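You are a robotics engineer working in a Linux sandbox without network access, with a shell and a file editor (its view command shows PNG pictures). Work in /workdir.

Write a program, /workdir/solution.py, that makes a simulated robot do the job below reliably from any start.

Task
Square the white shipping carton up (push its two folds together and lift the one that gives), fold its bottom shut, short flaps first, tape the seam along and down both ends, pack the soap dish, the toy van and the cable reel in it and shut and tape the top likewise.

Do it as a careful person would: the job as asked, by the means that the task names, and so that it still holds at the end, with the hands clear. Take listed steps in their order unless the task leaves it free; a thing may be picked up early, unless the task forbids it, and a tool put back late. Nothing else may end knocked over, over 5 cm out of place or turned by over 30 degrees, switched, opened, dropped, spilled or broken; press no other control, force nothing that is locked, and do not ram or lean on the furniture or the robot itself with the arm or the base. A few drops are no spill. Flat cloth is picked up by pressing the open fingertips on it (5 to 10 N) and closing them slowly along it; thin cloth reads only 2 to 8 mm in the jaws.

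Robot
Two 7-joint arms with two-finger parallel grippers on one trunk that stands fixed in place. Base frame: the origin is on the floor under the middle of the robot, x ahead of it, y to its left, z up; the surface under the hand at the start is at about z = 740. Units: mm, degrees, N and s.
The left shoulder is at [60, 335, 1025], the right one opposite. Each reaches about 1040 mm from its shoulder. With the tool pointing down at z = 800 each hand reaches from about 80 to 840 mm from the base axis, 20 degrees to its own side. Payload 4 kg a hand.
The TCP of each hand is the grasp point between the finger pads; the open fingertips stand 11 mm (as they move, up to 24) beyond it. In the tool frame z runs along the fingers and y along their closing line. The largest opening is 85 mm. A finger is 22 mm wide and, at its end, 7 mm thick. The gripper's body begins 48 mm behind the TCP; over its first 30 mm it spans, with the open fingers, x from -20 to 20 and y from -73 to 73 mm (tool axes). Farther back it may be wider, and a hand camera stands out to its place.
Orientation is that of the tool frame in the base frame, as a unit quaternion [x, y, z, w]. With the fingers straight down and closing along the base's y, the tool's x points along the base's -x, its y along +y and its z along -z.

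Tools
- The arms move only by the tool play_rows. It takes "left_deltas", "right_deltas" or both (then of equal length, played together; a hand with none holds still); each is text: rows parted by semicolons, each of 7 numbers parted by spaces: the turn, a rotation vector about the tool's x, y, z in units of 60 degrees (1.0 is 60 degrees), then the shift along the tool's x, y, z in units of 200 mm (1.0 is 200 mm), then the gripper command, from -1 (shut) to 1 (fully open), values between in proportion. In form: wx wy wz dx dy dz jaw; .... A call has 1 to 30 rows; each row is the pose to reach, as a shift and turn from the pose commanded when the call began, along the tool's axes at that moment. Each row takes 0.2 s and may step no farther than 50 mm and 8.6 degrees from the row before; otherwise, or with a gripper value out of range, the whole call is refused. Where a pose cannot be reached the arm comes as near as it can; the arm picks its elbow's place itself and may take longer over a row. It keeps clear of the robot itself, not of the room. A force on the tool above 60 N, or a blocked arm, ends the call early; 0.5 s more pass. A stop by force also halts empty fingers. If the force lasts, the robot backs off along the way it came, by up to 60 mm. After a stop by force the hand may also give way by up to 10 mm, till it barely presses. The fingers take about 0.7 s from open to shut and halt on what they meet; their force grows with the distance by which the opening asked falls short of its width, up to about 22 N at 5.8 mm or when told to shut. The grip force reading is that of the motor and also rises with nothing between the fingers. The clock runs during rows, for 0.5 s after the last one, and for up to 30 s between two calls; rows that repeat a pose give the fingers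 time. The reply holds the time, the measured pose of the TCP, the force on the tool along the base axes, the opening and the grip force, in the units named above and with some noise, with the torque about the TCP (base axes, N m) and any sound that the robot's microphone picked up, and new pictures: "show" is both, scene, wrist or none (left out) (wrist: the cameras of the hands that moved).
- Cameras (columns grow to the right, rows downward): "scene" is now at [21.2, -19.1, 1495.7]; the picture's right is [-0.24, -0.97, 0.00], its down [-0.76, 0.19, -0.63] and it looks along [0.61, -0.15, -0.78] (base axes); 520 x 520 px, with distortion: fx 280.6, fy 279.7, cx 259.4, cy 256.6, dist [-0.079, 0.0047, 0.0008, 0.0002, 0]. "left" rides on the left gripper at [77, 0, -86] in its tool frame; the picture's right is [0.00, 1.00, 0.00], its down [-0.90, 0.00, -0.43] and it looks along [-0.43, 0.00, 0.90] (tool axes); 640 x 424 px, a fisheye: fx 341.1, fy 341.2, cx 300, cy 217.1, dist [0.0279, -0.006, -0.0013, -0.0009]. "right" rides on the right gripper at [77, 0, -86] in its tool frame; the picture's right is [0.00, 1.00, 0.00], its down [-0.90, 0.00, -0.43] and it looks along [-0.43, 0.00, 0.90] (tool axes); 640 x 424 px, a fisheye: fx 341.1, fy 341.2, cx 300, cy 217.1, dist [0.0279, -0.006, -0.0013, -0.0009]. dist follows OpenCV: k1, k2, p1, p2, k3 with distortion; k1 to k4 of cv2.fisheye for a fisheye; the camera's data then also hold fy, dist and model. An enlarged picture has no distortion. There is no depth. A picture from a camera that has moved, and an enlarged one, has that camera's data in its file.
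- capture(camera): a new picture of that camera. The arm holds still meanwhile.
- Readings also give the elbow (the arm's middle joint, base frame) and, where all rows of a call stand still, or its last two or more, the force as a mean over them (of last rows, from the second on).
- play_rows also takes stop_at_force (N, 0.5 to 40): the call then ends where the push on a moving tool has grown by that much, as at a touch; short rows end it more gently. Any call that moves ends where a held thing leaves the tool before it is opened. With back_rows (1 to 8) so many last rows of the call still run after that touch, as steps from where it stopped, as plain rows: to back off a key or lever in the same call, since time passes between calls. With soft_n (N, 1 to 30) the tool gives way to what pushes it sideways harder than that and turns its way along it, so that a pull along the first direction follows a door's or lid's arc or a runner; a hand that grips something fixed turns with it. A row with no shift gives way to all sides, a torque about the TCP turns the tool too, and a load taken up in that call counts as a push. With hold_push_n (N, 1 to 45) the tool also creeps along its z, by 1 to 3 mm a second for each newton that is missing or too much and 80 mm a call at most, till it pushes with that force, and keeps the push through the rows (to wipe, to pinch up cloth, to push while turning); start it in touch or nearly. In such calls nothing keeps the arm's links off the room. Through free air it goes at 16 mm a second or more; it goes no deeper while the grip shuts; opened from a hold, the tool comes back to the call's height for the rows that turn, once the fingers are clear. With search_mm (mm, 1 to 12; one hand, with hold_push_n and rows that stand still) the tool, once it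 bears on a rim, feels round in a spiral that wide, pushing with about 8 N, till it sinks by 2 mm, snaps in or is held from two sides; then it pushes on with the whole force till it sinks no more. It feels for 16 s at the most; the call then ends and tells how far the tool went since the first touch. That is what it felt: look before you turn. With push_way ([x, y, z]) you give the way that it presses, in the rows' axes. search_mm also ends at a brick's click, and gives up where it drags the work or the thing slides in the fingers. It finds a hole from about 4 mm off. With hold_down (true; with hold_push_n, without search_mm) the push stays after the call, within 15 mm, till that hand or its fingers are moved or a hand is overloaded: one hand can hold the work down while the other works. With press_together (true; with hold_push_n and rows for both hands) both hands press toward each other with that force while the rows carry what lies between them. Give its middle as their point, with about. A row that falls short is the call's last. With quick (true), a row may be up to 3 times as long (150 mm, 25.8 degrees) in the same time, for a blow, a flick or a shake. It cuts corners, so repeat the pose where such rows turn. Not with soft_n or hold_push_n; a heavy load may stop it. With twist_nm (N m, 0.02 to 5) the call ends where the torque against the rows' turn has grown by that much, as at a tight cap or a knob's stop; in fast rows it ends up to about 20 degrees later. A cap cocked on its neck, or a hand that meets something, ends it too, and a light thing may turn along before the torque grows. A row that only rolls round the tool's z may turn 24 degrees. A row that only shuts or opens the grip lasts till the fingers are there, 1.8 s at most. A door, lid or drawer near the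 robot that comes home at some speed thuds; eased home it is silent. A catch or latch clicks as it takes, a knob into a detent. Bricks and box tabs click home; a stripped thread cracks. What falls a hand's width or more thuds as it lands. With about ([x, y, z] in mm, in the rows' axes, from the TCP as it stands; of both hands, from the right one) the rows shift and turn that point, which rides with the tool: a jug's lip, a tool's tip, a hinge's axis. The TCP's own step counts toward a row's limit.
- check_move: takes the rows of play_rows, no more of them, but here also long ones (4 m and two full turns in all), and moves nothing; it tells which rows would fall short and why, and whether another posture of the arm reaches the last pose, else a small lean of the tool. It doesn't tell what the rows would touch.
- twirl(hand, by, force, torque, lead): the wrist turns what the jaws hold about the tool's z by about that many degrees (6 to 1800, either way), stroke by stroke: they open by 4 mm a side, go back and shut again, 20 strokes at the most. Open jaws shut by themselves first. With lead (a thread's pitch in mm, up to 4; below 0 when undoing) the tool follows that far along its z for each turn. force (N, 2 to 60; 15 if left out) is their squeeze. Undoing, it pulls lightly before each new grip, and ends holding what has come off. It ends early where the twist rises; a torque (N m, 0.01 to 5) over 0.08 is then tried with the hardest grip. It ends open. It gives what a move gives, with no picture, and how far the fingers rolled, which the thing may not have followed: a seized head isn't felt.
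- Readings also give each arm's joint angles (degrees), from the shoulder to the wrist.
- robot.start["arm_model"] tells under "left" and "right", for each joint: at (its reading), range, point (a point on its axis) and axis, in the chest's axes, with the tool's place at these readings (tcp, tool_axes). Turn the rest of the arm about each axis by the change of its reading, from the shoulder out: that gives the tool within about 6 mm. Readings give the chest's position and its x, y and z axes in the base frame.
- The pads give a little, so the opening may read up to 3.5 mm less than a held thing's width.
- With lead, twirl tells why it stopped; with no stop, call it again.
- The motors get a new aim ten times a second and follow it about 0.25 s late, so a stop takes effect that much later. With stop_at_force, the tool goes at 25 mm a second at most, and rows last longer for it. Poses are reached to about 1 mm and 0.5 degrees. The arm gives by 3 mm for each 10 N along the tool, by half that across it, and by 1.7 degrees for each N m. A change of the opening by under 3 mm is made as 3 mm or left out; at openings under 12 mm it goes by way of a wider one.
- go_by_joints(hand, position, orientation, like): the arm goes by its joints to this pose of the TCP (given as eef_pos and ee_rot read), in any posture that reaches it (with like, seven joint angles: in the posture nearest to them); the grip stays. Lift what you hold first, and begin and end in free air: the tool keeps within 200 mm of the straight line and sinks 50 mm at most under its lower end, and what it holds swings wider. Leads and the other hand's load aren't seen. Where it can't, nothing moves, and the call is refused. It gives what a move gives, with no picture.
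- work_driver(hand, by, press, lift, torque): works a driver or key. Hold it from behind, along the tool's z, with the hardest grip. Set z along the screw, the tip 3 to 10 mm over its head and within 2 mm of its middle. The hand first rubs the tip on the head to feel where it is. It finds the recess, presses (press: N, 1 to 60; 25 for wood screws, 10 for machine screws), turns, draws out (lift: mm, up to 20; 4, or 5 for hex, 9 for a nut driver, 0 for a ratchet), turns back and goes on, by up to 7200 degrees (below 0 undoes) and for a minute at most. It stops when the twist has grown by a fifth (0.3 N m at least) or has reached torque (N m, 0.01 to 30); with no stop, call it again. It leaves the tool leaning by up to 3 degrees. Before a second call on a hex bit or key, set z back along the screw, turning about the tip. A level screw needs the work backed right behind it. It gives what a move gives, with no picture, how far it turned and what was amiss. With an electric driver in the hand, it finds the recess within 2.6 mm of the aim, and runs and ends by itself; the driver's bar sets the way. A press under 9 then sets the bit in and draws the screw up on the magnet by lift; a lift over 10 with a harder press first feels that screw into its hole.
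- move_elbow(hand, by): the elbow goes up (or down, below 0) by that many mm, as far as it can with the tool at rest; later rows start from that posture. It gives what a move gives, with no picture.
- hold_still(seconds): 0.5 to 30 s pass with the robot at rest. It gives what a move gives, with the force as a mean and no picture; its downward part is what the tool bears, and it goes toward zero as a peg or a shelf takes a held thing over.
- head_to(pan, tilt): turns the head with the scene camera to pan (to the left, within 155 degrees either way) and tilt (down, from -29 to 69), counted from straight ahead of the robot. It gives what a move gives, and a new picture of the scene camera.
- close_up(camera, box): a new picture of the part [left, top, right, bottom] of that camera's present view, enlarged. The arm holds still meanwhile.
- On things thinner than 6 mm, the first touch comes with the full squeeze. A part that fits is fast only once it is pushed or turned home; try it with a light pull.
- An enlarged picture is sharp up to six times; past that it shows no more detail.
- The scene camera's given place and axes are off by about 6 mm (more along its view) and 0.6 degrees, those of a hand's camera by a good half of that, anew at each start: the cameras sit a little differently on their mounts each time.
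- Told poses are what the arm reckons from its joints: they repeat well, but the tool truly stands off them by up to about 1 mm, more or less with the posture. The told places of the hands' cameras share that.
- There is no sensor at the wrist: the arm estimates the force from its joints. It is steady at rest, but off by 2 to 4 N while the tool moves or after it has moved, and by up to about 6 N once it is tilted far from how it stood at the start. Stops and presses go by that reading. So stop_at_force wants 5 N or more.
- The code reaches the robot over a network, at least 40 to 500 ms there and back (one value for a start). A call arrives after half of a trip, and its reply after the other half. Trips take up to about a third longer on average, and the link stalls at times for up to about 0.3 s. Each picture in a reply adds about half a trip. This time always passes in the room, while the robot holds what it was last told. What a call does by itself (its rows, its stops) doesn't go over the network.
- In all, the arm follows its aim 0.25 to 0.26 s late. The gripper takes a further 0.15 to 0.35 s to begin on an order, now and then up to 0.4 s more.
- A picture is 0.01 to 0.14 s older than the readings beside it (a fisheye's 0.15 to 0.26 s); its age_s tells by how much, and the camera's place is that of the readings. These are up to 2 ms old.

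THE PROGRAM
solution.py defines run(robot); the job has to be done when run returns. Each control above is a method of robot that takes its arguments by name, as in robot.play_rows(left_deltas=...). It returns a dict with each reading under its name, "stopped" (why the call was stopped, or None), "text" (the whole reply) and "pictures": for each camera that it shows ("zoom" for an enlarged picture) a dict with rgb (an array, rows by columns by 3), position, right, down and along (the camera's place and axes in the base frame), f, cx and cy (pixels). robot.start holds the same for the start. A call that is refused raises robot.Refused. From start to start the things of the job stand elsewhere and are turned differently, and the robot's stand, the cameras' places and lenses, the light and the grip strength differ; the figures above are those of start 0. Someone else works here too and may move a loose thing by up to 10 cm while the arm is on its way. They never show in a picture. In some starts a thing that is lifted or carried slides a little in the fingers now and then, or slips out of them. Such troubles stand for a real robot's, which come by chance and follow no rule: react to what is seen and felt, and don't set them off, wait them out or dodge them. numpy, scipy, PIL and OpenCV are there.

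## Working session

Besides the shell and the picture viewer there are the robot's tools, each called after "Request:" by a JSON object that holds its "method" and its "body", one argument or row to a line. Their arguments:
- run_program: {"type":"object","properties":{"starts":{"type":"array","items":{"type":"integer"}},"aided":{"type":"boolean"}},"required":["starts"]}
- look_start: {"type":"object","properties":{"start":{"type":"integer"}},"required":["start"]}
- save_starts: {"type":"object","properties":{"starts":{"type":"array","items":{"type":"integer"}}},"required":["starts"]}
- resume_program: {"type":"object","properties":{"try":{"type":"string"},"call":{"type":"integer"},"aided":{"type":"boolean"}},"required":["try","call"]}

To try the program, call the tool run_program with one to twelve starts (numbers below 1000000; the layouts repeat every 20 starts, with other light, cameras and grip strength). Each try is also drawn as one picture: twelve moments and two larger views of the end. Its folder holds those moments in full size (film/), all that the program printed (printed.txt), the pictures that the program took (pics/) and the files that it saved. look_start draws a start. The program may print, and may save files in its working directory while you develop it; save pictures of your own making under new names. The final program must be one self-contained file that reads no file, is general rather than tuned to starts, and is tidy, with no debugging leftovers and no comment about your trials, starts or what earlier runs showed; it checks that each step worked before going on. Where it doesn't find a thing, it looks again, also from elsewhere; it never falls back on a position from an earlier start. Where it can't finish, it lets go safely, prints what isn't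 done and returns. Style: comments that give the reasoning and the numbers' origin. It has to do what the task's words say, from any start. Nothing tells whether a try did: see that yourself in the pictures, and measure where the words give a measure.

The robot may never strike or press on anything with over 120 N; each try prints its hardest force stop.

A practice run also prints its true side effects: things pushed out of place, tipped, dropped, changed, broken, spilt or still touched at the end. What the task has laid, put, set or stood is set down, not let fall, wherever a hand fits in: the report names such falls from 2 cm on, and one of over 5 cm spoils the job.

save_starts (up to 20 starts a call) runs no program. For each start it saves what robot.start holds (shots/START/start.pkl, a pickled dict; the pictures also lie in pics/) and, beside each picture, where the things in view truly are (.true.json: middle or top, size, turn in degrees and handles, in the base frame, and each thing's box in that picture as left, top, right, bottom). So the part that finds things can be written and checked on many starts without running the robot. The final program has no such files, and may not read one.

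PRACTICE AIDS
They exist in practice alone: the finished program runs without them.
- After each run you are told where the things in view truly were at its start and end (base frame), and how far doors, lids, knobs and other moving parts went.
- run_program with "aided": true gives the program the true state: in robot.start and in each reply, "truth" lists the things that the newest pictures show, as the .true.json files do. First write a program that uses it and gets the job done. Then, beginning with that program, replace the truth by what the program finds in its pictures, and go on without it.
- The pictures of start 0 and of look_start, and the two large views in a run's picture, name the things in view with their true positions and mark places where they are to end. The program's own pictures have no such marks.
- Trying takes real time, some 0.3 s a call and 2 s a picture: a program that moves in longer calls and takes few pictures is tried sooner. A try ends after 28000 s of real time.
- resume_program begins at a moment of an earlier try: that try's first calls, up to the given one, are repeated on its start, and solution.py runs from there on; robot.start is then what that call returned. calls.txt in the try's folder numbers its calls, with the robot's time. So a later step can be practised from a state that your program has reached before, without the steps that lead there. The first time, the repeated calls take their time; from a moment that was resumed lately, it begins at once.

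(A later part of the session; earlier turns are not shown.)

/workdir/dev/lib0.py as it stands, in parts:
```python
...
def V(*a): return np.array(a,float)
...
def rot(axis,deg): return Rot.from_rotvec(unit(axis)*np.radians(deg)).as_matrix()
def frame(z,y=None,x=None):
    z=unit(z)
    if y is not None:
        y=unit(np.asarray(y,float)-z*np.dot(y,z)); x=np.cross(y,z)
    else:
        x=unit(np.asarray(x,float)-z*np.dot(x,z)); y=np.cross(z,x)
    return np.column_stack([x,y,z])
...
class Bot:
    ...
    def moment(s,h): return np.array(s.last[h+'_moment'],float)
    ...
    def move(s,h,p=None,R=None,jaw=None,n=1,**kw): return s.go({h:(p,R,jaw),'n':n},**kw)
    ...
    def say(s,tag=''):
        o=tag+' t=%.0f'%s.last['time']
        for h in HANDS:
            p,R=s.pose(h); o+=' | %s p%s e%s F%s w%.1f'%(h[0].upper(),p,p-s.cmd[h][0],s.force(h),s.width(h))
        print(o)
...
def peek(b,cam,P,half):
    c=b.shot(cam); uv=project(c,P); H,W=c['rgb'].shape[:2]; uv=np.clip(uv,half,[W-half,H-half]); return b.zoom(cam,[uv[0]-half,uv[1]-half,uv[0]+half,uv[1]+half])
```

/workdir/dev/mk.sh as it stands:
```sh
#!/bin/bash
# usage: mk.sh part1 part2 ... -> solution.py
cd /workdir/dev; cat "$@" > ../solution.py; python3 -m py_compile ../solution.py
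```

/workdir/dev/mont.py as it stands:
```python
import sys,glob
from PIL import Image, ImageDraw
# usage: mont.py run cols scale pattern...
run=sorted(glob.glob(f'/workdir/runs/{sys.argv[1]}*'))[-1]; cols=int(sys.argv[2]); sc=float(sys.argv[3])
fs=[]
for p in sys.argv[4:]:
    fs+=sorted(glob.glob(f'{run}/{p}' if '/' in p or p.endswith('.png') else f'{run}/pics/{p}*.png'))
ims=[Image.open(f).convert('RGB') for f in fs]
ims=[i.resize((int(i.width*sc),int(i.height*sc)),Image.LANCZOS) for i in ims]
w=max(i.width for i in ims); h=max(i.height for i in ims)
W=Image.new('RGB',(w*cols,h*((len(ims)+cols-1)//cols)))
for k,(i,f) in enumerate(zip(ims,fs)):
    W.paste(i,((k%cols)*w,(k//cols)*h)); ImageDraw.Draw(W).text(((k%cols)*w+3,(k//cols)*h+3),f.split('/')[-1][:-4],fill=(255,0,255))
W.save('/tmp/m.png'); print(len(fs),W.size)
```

Request:
{"method": "resume_program", "body": {
  "try": "018_start0",
  "call": 35,
  "aided": true
}}

```text
start 0: the program ran to its end; ended at 64 s after 7 calls; force stops 0; side effects: order box back is still touched; order gun is still touched; picture: runs/019_start0/film.png
truly, at the start (base frame, mm): soap dish middle [538.0, -370.0, 760.0], turned -170.0 degrees; white shipping carton inside top [429.0, 131.0, 813.0], turned -89.0 degrees; toy van middle [523.0, -286.0, 767.0], turned -170.0 degrees; cable reel middle [510.0, -212.0, 764.0], turned -170.0 degrees; white shipping carton left wall middle [473.0, 162.0, 748.0], turned to 2.0 degrees (shut 90.0, open 0.0); white shipping carton left bottom flap middle [390.0, 160.0, 748.0], turned to 0.0 degrees (shut 90.0, open 0.0); white shipping carton front bottom flap middle [387.0, 130.0, 742.0], turned to 0.0 degrees (shut 90.0, open 0.0); white shipping carton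 left top flap middle [555.0, 164.0, 748.0], turned to 0.0 degrees (shut 90.0, open 0.0); white shipping carton front top flap middle [560.0, 134.0, 742.0], turned to 0.0 degrees (shut 90.0, open 0.0); white shipping carton back wall middle [476.0, -8.0, 751.0], turned to 178.0 degrees (shut 90.0, open 0.0); white shipping carton back bottom flap middle [390.0, -10.0, 751.0], turned to 0.0 degrees (shut 90.0, open 0.0); white shipping carton back top flap middle [563.0, -6.0, 751.0], turned to 0.0 degrees (shut 90.0, open 0.0); blue tape gun middle [515.0, 356.0, 769.0], turned 11.0 degrees; picking board middle [523.0, -286.0, 744.0], turned -170.0 degrees
truly, at the end (base frame, mm): white shipping carton middle [474.0, 132.0, 745.0], turned -89.0 degrees; soap dish middle [538.0, -370.0, 760.0], turned -170.0 degrees; white shipping carton inside top [429.0, 128.0, 817.0], turned -89.0 degrees; toy van middle [523.0, -286.0, 767.0], turned -170.0 degrees; white shipping carton right wall middle [477.0, -38.0, 742.0], turned to 2.0 degrees (shut 90.0, open 0.0); white shipping carton back wall middle [477.0, -8.0, 749.0], turned to 178.0 degrees (shut 90.0, open 0.0); blue tape gun middle [449.0, 61.0, 944.0], turned 80.0 degrees; white shipping carton right bottom flap middle [395.0, -40.0, 742.0], turned to -0.0 degrees (shut 90.0, open 0.0); white shipping carton right top flap middle [560.0, -36.0, 742.0], turned to 0.0 degrees (shut 90.0, open 0.0); white shipping carton back bottom flap middle [390.0, -10.0, 749.0], turned to 0.5 degrees (shut 90.0, open 0.0); white shipping carton back top flap middle [563.0, -6.0, 749.0], turned to 0.0 degrees (shut 90.0, open 0.0); white shipping carton front bottom flap middle [387.0, 130.0, 745.0], turned to -0.0 degrees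 (shut 90.0, open 0.0); picking board middle [523.0, -286.0, 744.0], turned -170.0 degrees; white shipping carton left wall middle [473.0, 162.0, 753.0], turned to 2.0 degrees (shut 90.0, open 0.0); white shipping carton left bottom flap middle [391.0, 160.0, 753.0], turned to 0.0 degrees (shut 90.0, open 0.0); white shipping carton left top flap middle [555.0, 164.0, 753.0], turned to 0.0 degrees (shut 90.0, open 0.0)
truly, parts that move: white shipping carton left wall turns from 90 (shut) to 0 (open) degrees: 2 at the start, 2 to 2 on the way, 2 at the end; white shipping carton left bottom flap turns from 90 (shut) to 0 (open) degrees: 0 at the start, 0 to 0 on the way, 0 at the end; white shipping carton front bottom flap turns from 90 (shut) to 0 (open) degrees: 0 at the start, 0 to 0 on the way, -0 at the end; white shipping carton left top flap turns from 90 (shut) to 0 (open) degrees: 0 at the start, 0 to 0 on the way, 0 at the end; white shipping carton front top flap turns from 90 (shut) to 0 (open) degrees: 0 at the start, 0 to 0 on the way, 0 at the end; white shipping carton back wall turns from 90 (shut) to 0 (open) degrees: 178 at the start, 178 to 178 on the way, 178 at the end; white shipping carton back bottom flap turns from 90 (shut) to 0 (open) degrees: 0 at the start, 0 to 0.5 on the way, 0.5 at the end; white shipping carton back top flap turns from 90 (shut) to 0 (open) degrees: 0 at the start, 0 to 0 on the way, 0 at the end
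lift t=63 | L p[466.2  56.2 996.5] e[ 0.1  0.6 -1.4] F[-1.  -2.  -3.6] w22.0 | R p[476.3 -70.3 762.9] e[-0.2  0.1 -1.1] F[ 0.3 -1.   0.1] w85.0
[ 24. -28.   8.]
dict_keys(['soap dish', 'inside', 'toy van', 'cable reel', 'right wall', 'back wall', 'blue tape gun', 'right bottom flap', 'right top flap', 'back bottom flap', 'back top flap', 'front bottom flap', 'picking board', 'left wall', 'left bottom flap', 'left top flap', 'white shipping carton', 'carton leaflet'])
```

```bash
cd /workdir; python3 dev/mont.py 019 3 0.8 '*zoom'
```

```text
3 (1536, 512)
```

View /tmp/m.png

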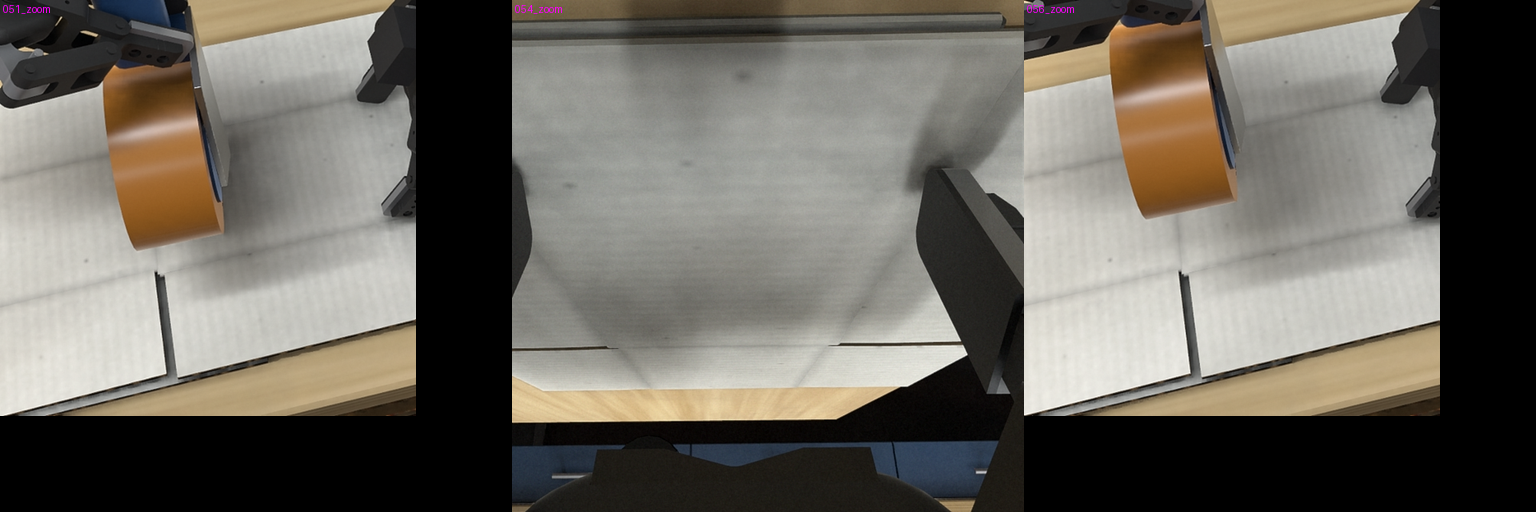

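```bash
cd /workdir/dev
cat > e3.py <<'E'
ROLLER=V(141.5,-50.5,0)
def main(b):
    GP=V(-52,-17,-5); GR=rot(Y,-38)@frame(-Z,y=Y)
    def tool(pg,Rg): return pg+Rg@GP,Rg@GR
    def gun(roller,psi,s=X):
        gx=s*np.cos(np.radians(psi))+Z*np.sin(np.radians(psi)); gz=np.cross(Z,s); Rg=np.column_stack([gx,np.cross(gz,gx),gz])
        return tool(roller-Rg@ROLLER,Rg)
    for y,psi,x0 in ((160,-130,440),(160,-60,500),(70,-130,370)):
        b.move('left',b.cmd['left'][0]+Z*20)
        b.move('left',*gun(V(x0,y,800),psi))
        b.move('left',*gun(V(x0,y,775),psi))
        b.move('left',*gun(V(x0,y,745),psi),stop_at_force=6,step=4); b.say('touch')
        p,R=b.cmd['left']; b.move('left',p-Z*6,n=8); b.say('press'); print(b.moment('left')*100)
        b.move('left',p-Z*6+X*50,step=5); b.say('roll'); print(b.moment('left')*100)
        b.move('left',p+Z*50+X*50,step=10); b.say('lift'); print(b.moment('left')*100)
        peek(b,'scene',V(460,y,760),55); print(b.truth['blue tape gun']['centre'],b.truth['blue tape gun']['handles'])
E
./mk.sh lib0.py e3.py
```

```text
(no output)
```

Request:
{"method": "resume_program", "body": {
  "try": "019_start0",
  "call": 38,
  "aided": true
}}

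```text
start 0: the program ran to its end; ended at 105 s after 27 calls; force stops 0; side effects: order box back is still touched; order gun is still touched; picture: runs/020_start0/film.png
truly, at the start (base frame, mm): soap dish middle [538.0, -370.0, 760.0], turned -170.0 degrees; white shipping carton inside top [429.0, 131.0, 813.0], turned -89.0 degrees; toy van middle [523.0, -286.0, 767.0], turned -170.0 degrees; cable reel middle [510.0, -212.0, 764.0], turned -170.0 degrees; white shipping carton left wall middle [473.0, 162.0, 748.0], turned to 2.0 degrees (shut 90.0, open 0.0); white shipping carton left bottom flap middle [390.0, 160.0, 748.0], turned to 0.0 degrees (shut 90.0, open 0.0); white shipping carton front bottom flap middle [387.0, 130.0, 742.0], turned to 0.0 degrees (shut 90.0, open 0.0); white shipping carton left top flap middle [555.0, 164.0, 748.0], turned to 0.0 degrees (shut 90.0, open 0.0); white shipping carton front top flap middle [560.0, 134.0, 742.0], turned to 0.0 degrees (shut 90.0, open 0.0); white shipping carton back wall middle [476.0, -8.0, 751.0], turned to 178.0 degrees (shut 90.0, open 0.0); white shipping carton back bottom flap middle [390.0, -10.0, 751.0], turned to 0.0 degrees (shut 90.0, open 0.0); white shipping carton back top flap middle [563.0, -6.0, 751.0], turned to 0.0 degrees (shut 90.0, open 0.0); blue tape gun middle [515.0, 356.0, 769.0], turned 11.0 degrees; picking board middle [523.0, -286.0, 744.0], turned -170.0 degrees
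truly, at the end (base frame, mm): white shipping carton middle [474.0, 132.0, 742.0], turned -89.0 degrees; soap dish middle [538.0, -370.0, 760.0], turned -170.0 degrees; white shipping carton inside top [429.0, 131.0, 814.0], turned -89.0 degrees; toy van middle [523.0, -286.0, 767.0], turned -170.0 degrees; cable reel middle [510.0, -212.0, 764.0], turned -170.0 degrees; white shipping carton right wall middle [478.0, -38.0, 744.0], turned to 2.0 degrees (shut 90.0, open 0.0); white shipping carton back wall middle [477.0, -8.0, 750.0], turned to 178.0 degrees (shut 90.0, open 0.0); blue tape gun middle [470.0, 69.0, 954.0], turned 179.0 degrees; white shipping carton right bottom flap middle [395.0, -40.0, 744.0], turned to -0.1 degrees (shut 90.0, open 0.0); white shipping carton right top flap middle [560.0, -36.0, 744.0], turned to 0.0 degrees (shut 90.0, open 0.0); white shipping carton back bottom flap middle [391.0, -10.0, 750.0], turned to 0.5 degrees (shut 90.0, open 0.0); white shipping carton back top flap middle [563.0, -6.0, 750.0], turned to 0.0 degrees (shut 90.0, open 0.0); white shipping carton front bottom flap middle [387.0, 130.0, 742.0], turned to 0.0 degrees (shut 90.0, open 0.0); white shipping carton front top flap middle [560.0, 134.0, 742.0], turned to 0.0 degrees (shut 90.0, open 0.0); picking board middle [523.0, -286.0, 744.0], turned -170.0 degrees; white shipping carton left wall middle [473.0, 162.0, 748.0], turned to 2.0 degrees (shut 90.0, open 0.0)
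truly, parts that move: white shipping carton left wall turns from 90 (shut) to 0 (open) degrees: 2 at the start, 2 to 2 on the way, 2 at the end; white shipping carton left bottom flap turns from 90 (shut) to 0 (open) degrees: 0 at the start, 0 to 0 on the way, 0 at the end; white shipping carton front bottom flap turns from 90 (shut) to 0 (open) degrees: 0 at the start, 0 to 0 on the way, 0 at the end; white shipping carton left top flap turns from 90 (shut) to 0 (open) degrees: 0 at the start, 0 to 0.5 on the way, 0.4 at the end; white shipping carton front top flap turns from 90 (shut) to 0 (open) degrees: 0 at the start, 0 to 0 on the way, 0 at the end; white shipping carton back wall turns from 90 (shut) to 0 (open) degrees: 178 at the start, 178 to 178 on the way, 178 at the end; white shipping carton back bottom flap turns from 90 (shut) to 0 (open) degrees: 0 at the start, 0 to 0.6 on the way, 0.5 at the end; white shipping carton back top flap turns from 90 (shut) to 0 (open) degrees: 0 at the start, 0 to 0 on the way, 0 at the end
touch t=69 | L p[538.2 154.5 932.5] e[0. 0. 0.] F[-1.8 -2.3 -1.1] w22.0 | R p[476.3 -70.2 765.5] e[-0.3  0.1  2.4] F[0.  0.  1.2] w85.0
press t=72 | L p[538.7 154.5 929.5] e[0.5 0.  3. ] F[ 0.  -1.6  5.5] w22.0 | R p[476.4 -70.  766.6] e[-0.2  0.3  3.5] F[-0.7 -0.2  4.2] w85.0
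[22. 12. 15.]
roll t=74 | L p[587.3 154.1 928.5] e[-0.9 -0.4  2. ] F[-0.9 -1.4  5.4] w22.0 | R p[476.4 -70.  766.6] e[-0.2  0.3  3.5] F[-0.5  0.1  4.1] w85.0
[33. 38. -4.]
lift t=77 | L p[588.3 153.7 982.4] e[ 0.1 -0.8 -0.1] F[-0.3 -3.5 -2.1] w22.0 | R p[476.7 -70.  764.8] e[0.1 0.3 1.7] F[-0.3 -1.3  0.4] w85.0
[ 41. -47. -11.]
[542.0, 159.0, 954.0] [[615.0, 157.0, 1014.0]]
touch t=84 | L p[375.2 156.1 910.6] e[0. 0. 0.] F[-1.1 -1.3 -0.4] w22.0 | R p[476.5 -69.9 766.9] e[-0.1  0.4  3.8] F[-0.5 -0.6  0.2] w85.0
press t=87 | L p[375.6 156.4 906.5] e[0.4 0.3 1.9] F[-1.3 -1.2  4.8] w22.4 | R p[476.3 -69.9 766.9] e[-0.3  0.4  3.8] F[-0.6 -0.8  0.4] w85.0
[  5. -94.  15.]
roll t=89 | L p[424.3 155.9 906. ] e[-0.9 -0.2  1.4] F[-2.  -0.8  5.3] w22.4 | R p[476.3 -69.9 766.9] e[-0.3  0.4  3.8] F[-0.7 -0.7  0.4] w85.0
[ 18. -84.  24.]
lift t=91 | L p[425.  155.5 960.3] e[-0.2 -0.6 -0.3] F[-0.2 -0.1 -3.7] w22.0 | R p[476.5 -69.9 766.7] e[-0.1  0.4  3.6] F[-0.6 -0.9  0. ] w85.0
[-7.  2. -9.]
[437.0, 161.0, 906.0] [[405.0, 160.0, 995.0]]
touch t=98 | L p[467.9  64.2 931.8] e[0. 0. 0.] F[-1.4 -4.3 -0.5] w22.0 | R p[476.4 -69.9 766.9] e[-0.2  0.4  3.8] F[-1.1 -0.5  0.8] w85.0
press t=100 | L p[468.   63.9 929.3] e[ 0.1 -0.3  3.5] F[ 0.  -2.4  8.5] w22.0 | R p[476.4 -69.9 766.9] e[-0.2  0.4  3.8] F[-0.9 -0.3  0.8] w85.0
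[46. 34. 15.]
roll t=103 | L p[516.9  64.3 928.6] e[-1.   0.1  2.8] F[-1.  -3.5  6.3] w22.0 | R p[476.4 -69.9 766.9] e[-0.2  0.4  3.8] F[-1.  -0.4  0.8] w85.0
[ 23.  64. -14.]
lift t=105 | L p[517.1  64.6 982. ] e[-0.8  0.4  0.2] F[-1.4 -2.  -1.2] w22.0 | R p[476.4 -69.8 766.8] e[-0.2  0.5  3.7] F[-0.7 -0.3  0.3] w85.0
[ 41. -55.   8.]
[471.0, 69.0, 954.0] [[545.0, 68.0, 1013.0]]
```

```bash
cd /workdir; python3 dev/mont.py 020 3 0.8 '*zoom'
```

```text
3 (1248, 416)
```

View /tmp/m.png

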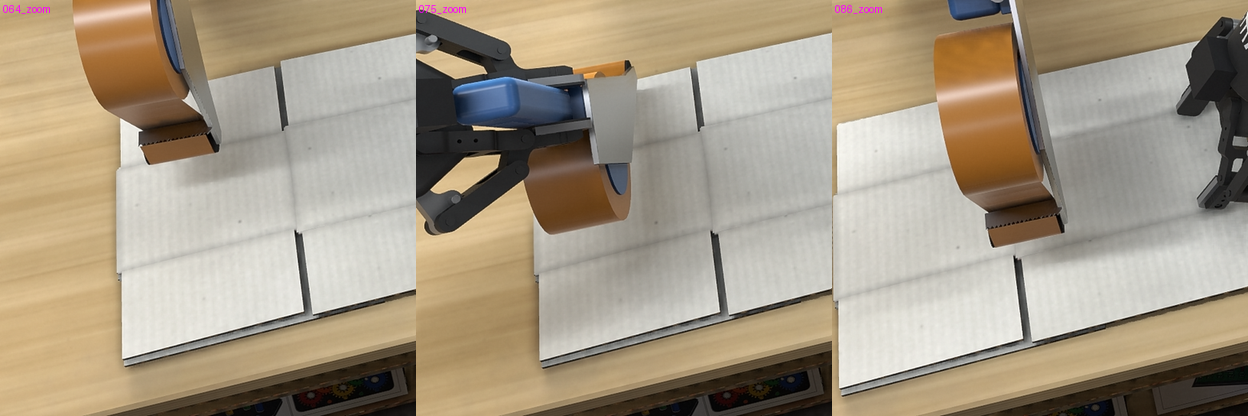

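```bash
cd /workdir; ls; ls dev runs; cat dev/lib0.py
```

```text
__pycache__
dev
pics
runs
shots
solution.py
start0
dev:
e1.py
e2.py
e3.py
lib0.py
mk.sh
mont.py
util.py

runs:
002_start4
003_start0
004_start0
005_start0
006_start0
007_start0
008_start0
009_start0
010_start0
011_start0
012_start0
013_start0
014_start0
015_start0
016_start0
017_start0
018_start0
019_start0
020_start0
import numpy as np, cv2, time, pickle
from scipy.spatial.transform import Rotation as Rot
np.set_printoptions(precision=1, suppress=True, linewidth=160)
X,Y,Z=np.eye(3)
def V(*a): return np.array(a,float)
def unit(v): v=np.asarray(v,float); return v/np.linalg.norm(v)
def rot(axis,deg): return Rot.from_rotvec(unit(axis)*np.radians(deg)).as_matrix()
def frame(z,y=None,x=None):
    z=unit(z)
    if y is not None:
        y=unit(np.asarray(y,float)-z*np.dot(y,z)); x=np.cross(y,z)
    else:
        x=unit(np.asarray(x,float)-z*np.dot(x,z)); y=np.cross(z,x)
    return np.column_stack([x,y,z])
DOWN=frame(-Z,y=Y)
def rvec(R): return np.degrees(Rot.from_matrix(R).as_rotvec())
HANDS=('left','right')
CAM_P=V(77,0,-86); CAM_A=unit([-0.431,0,0.9024])
class Abort(Exception): pass
def run(robot):
    b=Bot(robot)
    try: main(b)
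    except Abort as e: print('ABORT',e); b.say(); print(b.joints('left'),b.joints('right')); report(b,'abort')
class Bot:
    def __init__(s,robot):
        s.r=robot; s.last=robot.start; s.cmd={}; s.jaw={}; s.truth={}
        s.take(robot.start)
        for h in HANDS:
            s.cmd[h]=s.pose(h); w=s.width(h)
            s.jaw[h]=0. if s.last[h+'_finger_force']>8 else min(w,85.)
    def take(s,r):
        if 'left_eef_pos' in r or 'right_eef_pos' in r: s.last={**s.last,**r}
        t=r.get('truth')
        if t:
            for th in (t['things'] if isinstance(t,dict) else t): s.truth[th['name'].replace('white shipping carton ','')]=th
        return r
    def pose(s,h): return np.array(s.last[h+'_eef_pos'],float),Rot.from_quat(s.last[h+'_ee_rot']).as_matrix()
    def force(s,h): return np.array(s.last[h+'_force'],float)
    def moment(s,h): return np.array(s.last[h+'_moment'],float)
    def width(s,h): return s.last[h+'_grip_width']
    def joints(s,h): return np.array(s.last[h+'_joint angles'])
    def sync(s,h): s.cmd[h]=s.pose(h)
    def rows(s,h,poses):
        p0,R0=s.cmd[h]
        return ';'.join(' '.join('%.5f'%v for v in [*(rvec(R0.T@R)/60),*(R0.T@(p-p0)/200),np.clip(j/42.5-1,-1,1)]) for p,R,j in poses)
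    def play(s,paths,show='none',**kw):
        """paths: hand -> list of (p,R,jaw), a row each"""
        n=max(len(v) for v in paths.values())
        paths={h:list(v)+[v[-1]]*(n-len(v)) for h,v in paths.items()}
        for i in range(0,n,30):
            a={h+'_deltas':s.rows(h,v[i:i+30]) for h,v in paths.items()}
            r=s.take(s.r.play_rows(**a,show=show if i+30>=n else 'none',**kw))
            for h,v in paths.items():
                p,R,j=v[min(i+30,n)-1]; s.cmd[h]=(p,R); s.jaw[h]=j
            extra=[l for l in r['text'].split('\n') if not l.startswith(('time','left_','right_','chest','head')) and 'joints allow' not in l and 'stops so far' not in l]
            if extra and 'as much as was asked' not in extra[0]: print('   TEXT:',' / '.join(extra)[:300])
            short=any('short' in l for l in extra)
            if r['stopped'] or short or 'hold_push_n' in kw or 'soft_n' in kw:
                for h in paths: s.sync(h)
                if short or (r['stopped'] and 'as much as was asked' not in r['text']): raise Abort(str(r['stopped']))
                if r['stopped']: break
        return r
    def path(s,way,step=40,turn=8):
        """way: list of dict hand->(p,R,jaw) (None keeps)"""
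        hs=[h for h in HANDS if any(h in w for w in way)]
        cur={h:(*s.cmd[h],s.jaw[h]) for h in hs}; out={h:[] for h in hs}
        for w in way:
            nxt={}
            for h in hs:
                t=tuple(w.get(h,()))+(None,)*3
                nxt[h]=tuple(cur[h][k] if t[k] is None else t[k] for k in range(3))
            st=w.get('step',step); tn=w.get('turn',turn)
            n=max([w.get('n',1)]+[int(np.ceil(max(np.linalg.norm(nxt[h][0]-cur[h][0])/st,np.linalg.norm(rvec(cur[h][1].T@nxt[h][1]))/tn)-1e-6)) for h in hs])
            for h in hs:
                p0,R0,j0=cur[h]; p1,R1,j1=nxt[h]; w_=np.radians(rvec(R0.T@R1))
                for k in range(1,n+1):
                    out[h].append((p0+(np.asarray(p1,float)-p0)*k/n,R0@Rot.from_rotvec(w_*k/n).as_matrix(),j1))
            cur=nxt
        return out
    def go(s,*way,step=40,turn=8,**kw): return s.play(s.path(way,step,turn),**kw)
    def move(s,h,p=None,R=None,jaw=None,n=1,**kw): return s.go({h:(p,R,jaw),'n':n},**kw)
    def grip(s,h,jaw,n=4): return s.move(h,jaw=jaw,n=n)
    def byjoints(s,h,p,R,like=None):
        a=dict(hand=h,position=[float(v) for v in p],orientation=[float(v) for v in Rot.from_matrix(R).as_quat()])
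        if like is not None: a['like']=[float(v) for v in like]
        r=s.take(s.r.go_by_joints(**a)); s.sync(h); return r
    def shot(s,c): return s.take(s.r.capture(camera=c))['pictures'][c]
    def zoom(s,c,box): return s.take(s.r.close_up(camera=c,box=[int(v) for v in box]))['pictures']['zoom']
    def still(s,t=0.5): return s.take(s.r.hold_still(seconds=t))
    def say(s,tag=''):
        o=tag+' t=%.0f'%s.last['time']
        for h in HANDS:
            p,R=s.pose(h); o+=' | %s p%s e%s F%s w%.1f'%(h[0].upper(),p,p-s.cmd[h][0],s.force(h),s.width(h))
        print(o)
def campose(eye,target,upish):
    """tool pose so that hand camera at eye looks at target; upish ~ tool x"""
    a=unit(np.asarray(target,float)-eye); F=frame(a,x=upish); R=F@frame(CAM_A,y=Y).T
    return eye-R@CAM_P,R
def project(c,P):
    d=np.asarray(P,float)-c['position']; x=d@c['right']; y=d@c['down']; z=d@c['along']
    k=c.get('dist'); m=c.get('model')
    if m=='fisheye':
        r=np.hypot(x,y); t=np.arctan2(r,z); td=t*(1+k[0]*t**2+k[1]*t**4+k[2]*t**6+k[3]*t**8); sc=td/np.maximum(r,1e-9); a,b=x*sc,y*sc
    elif k is not None:
        a,b=x/z,y/z; r2=a*a+b*b; g=1+k[0]*r2+k[1]*r2*r2+k[4]*r2**3
        a,b=a*g+2*k[2]*a*b+k[3]*(r2+2*a*a),b*g+k[2]*(r2+2*b*b)+2*k[3]*a*b
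    else: a,b=x/z,y/z
    return np.stack([c['cx']+c['f']*a,c['cy']+c.get('fy',c['f'])*b],-1)
def ray(c,uv):
    uv=np.asarray(uv,float); a=(uv[...,0]-c['cx'])/c['f']; b=(uv[...,1]-c['cy'])/c.get('fy',c['f']); k=c.get('dist'); m=c.get('model')
    if m=='fisheye':
        td=np.hypot(a,b); t=td.copy()
        for _ in range(8): t=td/(1+k[0]*t**2+k[1]*t**4+k[2]*t**6+k[3]*t**8)
        sc=np.sin(t)/np.maximum(td,1e-9); x,y,z=a*sc,b*sc,np.cos(t)
    else:
        x,y=a,b
        if k is not None:
            for _ in range(12):
                r2=x*x+y*y; g=1+k[0]*r2+k[1]*r2*r2+k[4]*r2**3
                x,y=(a-2*k[2]*x*y-k[3]*(r2+2*x*x))/g,(b-k[2]*(r2+2*y*y)-2*k[3]*x*y)/g
        z=np.ones_like(x)
    d=x[...,None]*c['right']+y[...,None]*c['down']+z[...,None]*c['along']
    return d/np.linalg.norm(d,axis=-1,keepdims=True)
def onplane(c,uv,p0,n=Z):
    d=ray(c,uv); return c['position']+d*(((np.asarray(p0,float)-c['position'])@n)/(d@n))[...,None]
class Arm:
    def __init__(s,start,h):
        m=start['arm_model'][h]; s.q0=np.array(m['at']); s.lim=np.array(m['range']); o=np.array(start['chest position']); A=np.array(start['chest axes']).T
        s.pt=np.array(m['point'])@A.T+o; s.ax=np.array([unit(a) for a in m['axis']])@A.T; s.p=A@np.array(m['tcp'])+o; s.R=A@Rot.from_matrix(np.array(m['tool_axes']).T).as_matrix()
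    def fk(s,q):
        R=np.eye(3); t=np.zeros(3); pts=[]; axs=[]
        Rs=Rot.from_rotvec(s.ax*np.radians(q-s.q0)[:,None]).as_matrix()
        for i in range(7):
            pts.append(R@s.pt[i]+t); axs.append(R@s.ax[i])
            t=t+R@(s.pt[i]-Rs[i]@s.pt[i]); R=R@Rs[i]
        return R@s.p+t,R@s.R,np.array(pts),np.array(axs)
    def ik(s,p,R,q,margin=3,it=60):
        q=np.array(q,float); lo=s.lim[:,0]+margin; hi=s.lim[:,1]-margin
        for _ in range(it):
            pp,RR,pts,axs=s.fk(q); e=np.r_[(p-pp)/300,np.radians(rvec(R@RR.T))]
            if np.linalg.norm(e)<1e-3: break
            J=np.vstack([np.cross(axs,pp-pts).T/300,axs.T])
            for k in range(2):
                dq=np.degrees(J.T@np.linalg.solve(J@J.T+1e-3*np.eye(6),e))
                bad=((q>=hi-1e-6)&(dq>0))|((q<=lo+1e-6)&(dq<0))
                if not bad.any(): break
                J=J*~bad
            q=np.clip(q+dq*min(1,15/max(np.abs(dq).max(),1e-9)),lo,hi)
        return q,np.linalg.norm(e)*300
def report(b,tag='',cam='scene',keys=None):
    b.truth={}
    if cam: b.shot(cam)
    o=tag+': '
    for k,t in b.truth.items():
        if 'now' in t and (keys is None or any(w in k for w in keys)): o+='%s=%.1f '%(''.join(w[:2] for w in k.split()),t['now'])
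    for k in ('white shipping carton','inside'):
        if k in b.truth: t=b.truth[k]; o+=' %s %s yaw %s tilt %s'%(k[:6],t.get('centre',t.get('top')),t.get('yaw'),t.get('tilt'))
    print(o)
def swing_twist(R0,R1):
    D=R0.T@R1; q=Rot.from_matrix(D).as_quat(); g=np.degrees(2*np.arctan2(q[2],q[3])); g=(g+180)%360-180
    return rvec(D@rot(Z,-g)),g
def route(b,h,p1,R1,q=None,start=None):
    """way points to a pose, rolling whichever way joint 7 allows"""
    arm=b.arms[h]; p0,R0=start or b.cmd[h]; sw,g=swing_twist(R0,R1); best=None
    for gg in sorted((g,g-360,g+360),key=abs)[:2]:
        n=int(max(2,(abs(gg)+np.linalg.norm(sw))/25,np.linalg.norm(p1-p0)/100))+1; qq=b.joints(h) if q is None else q; way=[]; worst=0
        for k in range(1,n+1):
            t=k/n; p=p0+(p1-p0)*t; R=R0@Rot.from_rotvec(np.radians(sw)*t).as_matrix()@rot(Z,gg*t)
            qq,e=arm.ik(p,R,qq); worst=max(worst,e); way.append((p,R))
        cost=worst+max(0,abs(qq[6])-165)
        if best is None or cost<best[0]-1: best=(cost,way)
        if cost<1: break
    return best[1]
def travel(b,targets,**kw):
    if not hasattr(b,'arms'): b.arms={h:Arm(b.r.start,h) for h in HANDS}
    paths={}
    for h,t in targets.items():
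        j=t[2] if len(t)>2 else None
        paths[h]=b.path([{h:(p,R,j)} for p,R in route(b,h,t[0],t[1])],45,8.3)[h]
    return b.play(paths,**kw)
def peek(b,cam,P,half):
    c=b.shot(cam); uv=project(c,P); H,W=c['rgb'].shape[:2]; uv=np.clip(uv,half,[W-half,H-half]); return b.zoom(cam,[uv[0]-half,uv[1]-half,uv[0]+half,uv[1]+half])
```

View /workdir/start0/pics/000_scene.png

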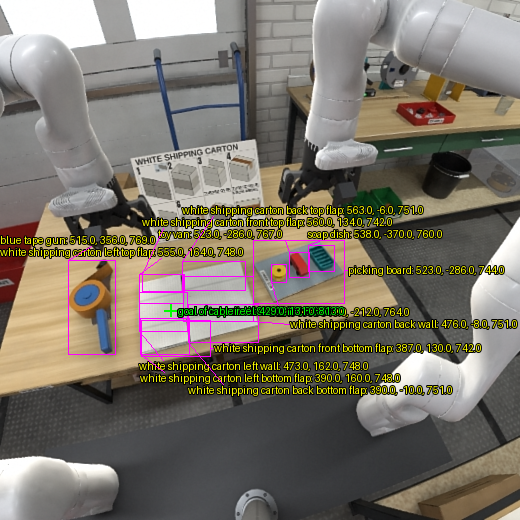

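```bash
cd /workdir; cat dev/e1.py; echo ------; cat dev/e2.py; echo ------; cat dev/e3.py; echo -----; cat dev/util.py dev/mont.py dev/mk.sh; cat start0/pics/000_scene.true.json 2>/dev/null | head -50; ls start0/pics shots/0 shots/0/pics; nproc; free -g
```

```text
def run(robot):
    b=Bot(robot)
    print(robot.start['truth'] if not b.truth else list(b.truth))
    g=b.truth['blue tape gun']; c=V(*g['centre']); Rg=rot(Z,g['yaw'])
    print(g)
    gx,gy=Rg[:,0],Rg[:,1]
    def look(eye,tgt,up):
        p,R=campose(eye,tgt,up); r=b.move('left',p,R,show='wrist'); b.say(); print(b.joints('left')); return r
    look(c+Z*300,c,-gx)
    nose=c+gx*115-gy*20
    look(nose+Z*190,nose,-gx)
    b.zoom('left',[200,110,420,330])
    b.move('left',b.cmd['left'][0]+Z*60)
    look(nose+Z*170-gy*150,nose,-gy)
    b.zoom('left',[210,130,390,310])
    b.move('left',b.cmd['left'][0]+Z*60)
    look(nose+Z*170+gy*150,nose,gy)
    b.zoom('left',[210,130,390,310])
    b.move('left',b.cmd['left'][0]+Z*60)
    look(nose+Z*190+gx*120,nose,gy)
    b.zoom('left',[210,130,390,310])
------
def main(b):
    Rc=rot(Z,1); a,u=Rc[:,0],Rc[:,1]
    o=V(474,131,740)
    def P(aa,uu,z): return o+a*aa+u*uu+Z*z
    def L(c,tilt): R=frame(rot(a,-tilt)@-Z,x=u); return (c-R@V(-11,0,24),R,0)
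    def Rr(c,tilt): R=frame(rot(a,tilt)@-Z,x=-u); return (c-R@V(-11,0,24),R,0)
    def fold(th): c,sn=np.cos(np.radians(th)),np.sin(np.radians(th)); return P(0,-100-140*c,3.3+140*sn)
    def at(th,s,tl=20):
        f=fold(th); l=P(0,100,3.6); e=unit(l-f)
        return {'right':Rr(f+e*s,tl)}
    def wall(th,r=125):
        c,sn=np.cos(np.radians(th)),np.sin(np.radians(th)); return {'right':Rr(P(0,-100-r*c-3*sn,3.3+r*sn-3*c),35)}
    b.go(at(110,-12),*[wall(th) for th in range(95,39,-5)],step=8); report(b,'rel 117',keys=['wall'])
    b.go(*[wall(th) for th in range(40,131,5)],step=10); b.say(); report(b,'130',keys=['wall'])
    b.go(*[wall(th) for th in range(130,44,-5)],step=10); report(b,'rel',keys=['wall'])
    b.go(*[wall(th) for th in range(45,91,5)],step=10); report(b,'90',keys=['wall'])
    b.go({'left':L(P(0,100,20),62)})
    b.go(*[wall(th) for th in range(90,151,5)],step=10); b.say(); report(b,'150',keys=['wall'])
    b.go(*[wall(th) for th in range(150,49,-5)],step=10); report(b,'rel',keys=['wall'])
------
ROLLER=V(141.5,-50.5,0)
def main(b):
    GP=V(-52,-17,-5); GR=rot(Y,-38)@frame(-Z,y=Y)
    def tool(pg,Rg): return pg+Rg@GP,Rg@GR
    def gun(roller,psi,s=X):
        gx=s*np.cos(np.radians(psi))+Z*np.sin(np.radians(psi)); gz=np.cross(Z,s); Rg=np.column_stack([gx,np.cross(gz,gx),gz])
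        return tool(roller-Rg@ROLLER,Rg)
    for y,psi,x0 in ((160,-130,440),(160,-60,500),(70,-130,370)):
        b.move('left',b.cmd['left'][0]+Z*20)
        b.move('left',*gun(V(x0,y,800),psi))
        b.move('left',*gun(V(x0,y,775),psi))
        b.move('left',*gun(V(x0,y,745),psi),stop_at_force=6,step=4); b.say('touch')
        p,R=b.cmd['left']; b.move('left',p-Z*6,n=8); b.say('press'); print(b.moment('left')*100)
        b.move('left',p-Z*6+X*50,step=5); b.say('roll'); print(b.moment('left')*100)
        b.move('left',p+Z*50+X*50,step=10); b.say('lift'); print(b.moment('left')*100)
        peek(b,'scene',V(460,y,760),55); print(b.truth['blue tape gun']['centre'],b.truth['blue tape gun']['handles'])
-----
from lib0 import *
import json,glob
from PIL import Image
def load(run,name):
    run=sorted(glob.glob(f'/workdir/runs/{run}*'))[-1] if not run.startswith('/') else run
    f=sorted(glob.glob(f'{run}/pics/{name}*.png'))[0]
    c=json.load(open(f[:-4]+'.json')); c={k:(np.array(v,float) if isinstance(v,list) else v) for k,v in c.items()}
    c['rgb']=np.array(Image.open(f).convert('RGB')); return c
def rectify(c,o,ax,ay,xr,yr,res,grid=10):
    xs=np.arange(xr[0],xr[1],res); ys=np.arange(yr[1],yr[0],-res)
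    P=o+xs[None,:,None]*ax+ys[:,None,None]*ay
    uv=project(c,P).astype(np.float32); im=cv2.remap(c['rgb'],uv[...,0],uv[...,1],cv2.INTER_CUBIC)
    if grid:
        ov=im.copy()
        for x in range(int(np.ceil(xr[0]/grid)*grid),xr[1],grid):
            u=int(round((x-xr[0])/res)); cv2.line(ov,(u,0),(u,im.shape[0]),(0,255,0),1)
        for y in range(int(np.ceil(yr[0]/grid)*grid),yr[1],grid):
            v=int(round((yr[1]-y)/res)); cv2.line(ov,(0,v),(im.shape[1],v),(0,255,0),1)
        im=cv2.addWeighted(im,.8,ov,.2,0)
        for x in range(int(np.ceil(xr[0]/grid/2)*grid*2),xr[1],grid*2): cv2.putText(im,str(x),(int((x-xr[0])/res),12),0,.35,(255,0,0),1)
        for y in range(int(np.ceil(yr[0]/grid/2)*grid*2),yr[1],grid*2): cv2.putText(im,str(y),(0,int((yr[1]-y)/res)),0,.35,(255,0,0),1)
    return im
def save(im,f='/tmp/m.png'): Image.fromarray(im).save(f)
import sys,glob
from PIL import Image, ImageDraw
# usage: mont.py run cols scale pattern...
run=sorted(glob.glob(f'/workdir/runs/{sys.argv[1]}*'))[-1]; cols=int(sys.argv[2]); sc=float(sys.argv[3])
fs=[]
for p in sys.argv[4:]:
    fs+=sorted(glob.glob(f'{run}/{p}' if '/' in p or p.endswith('.png') else f'{run}/pics/{p}*.png'))
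ims=[Image.open(f).convert('RGB') for f in fs]
ims=[i.resize((int(i.width*sc),int(i.height*sc)),Image.LANCZOS) for i in ims]
w=max(i.width for i in ims); h=max(i.height for i in ims)
W=Image.new('RGB',(w*cols,h*((len(ims)+cols-1)//cols)))
for k,(i,f) in enumerate(zip(ims,fs)):
    W.paste(i,((k%cols)*w,(k//cols)*h)); ImageDraw.Draw(W).text(((k%cols)*w+3,(k//cols)*h+3),f.split('/')[-1][:-4],fill=(255,0,255))
W.save('/tmp/m.png'); print(len(fs),W.size)
#!/bin/bash
# usage: mk.sh part1 part2 ... -> solution.py
cd /workdir/dev; cat "$@" > ../solution.py; python3 -m py_compile ../solution.py
shots/0:
pics
start.pkl

shots/0/pics:
000_left.json
000_left.png
000_left.true.json
000_right.json
000_right.png
000_right.true.json
000_scene.json
000_scene.png
000_scene.true.json

start0/pics:
000_left.json
000_left.png
000_right.json
000_right.png
000_scene.json
000_scene.png
2
               total        used        free      shared  buff/cache   available
Mem:               3           0           3           0           0           3
Swap:              0           0           0
```

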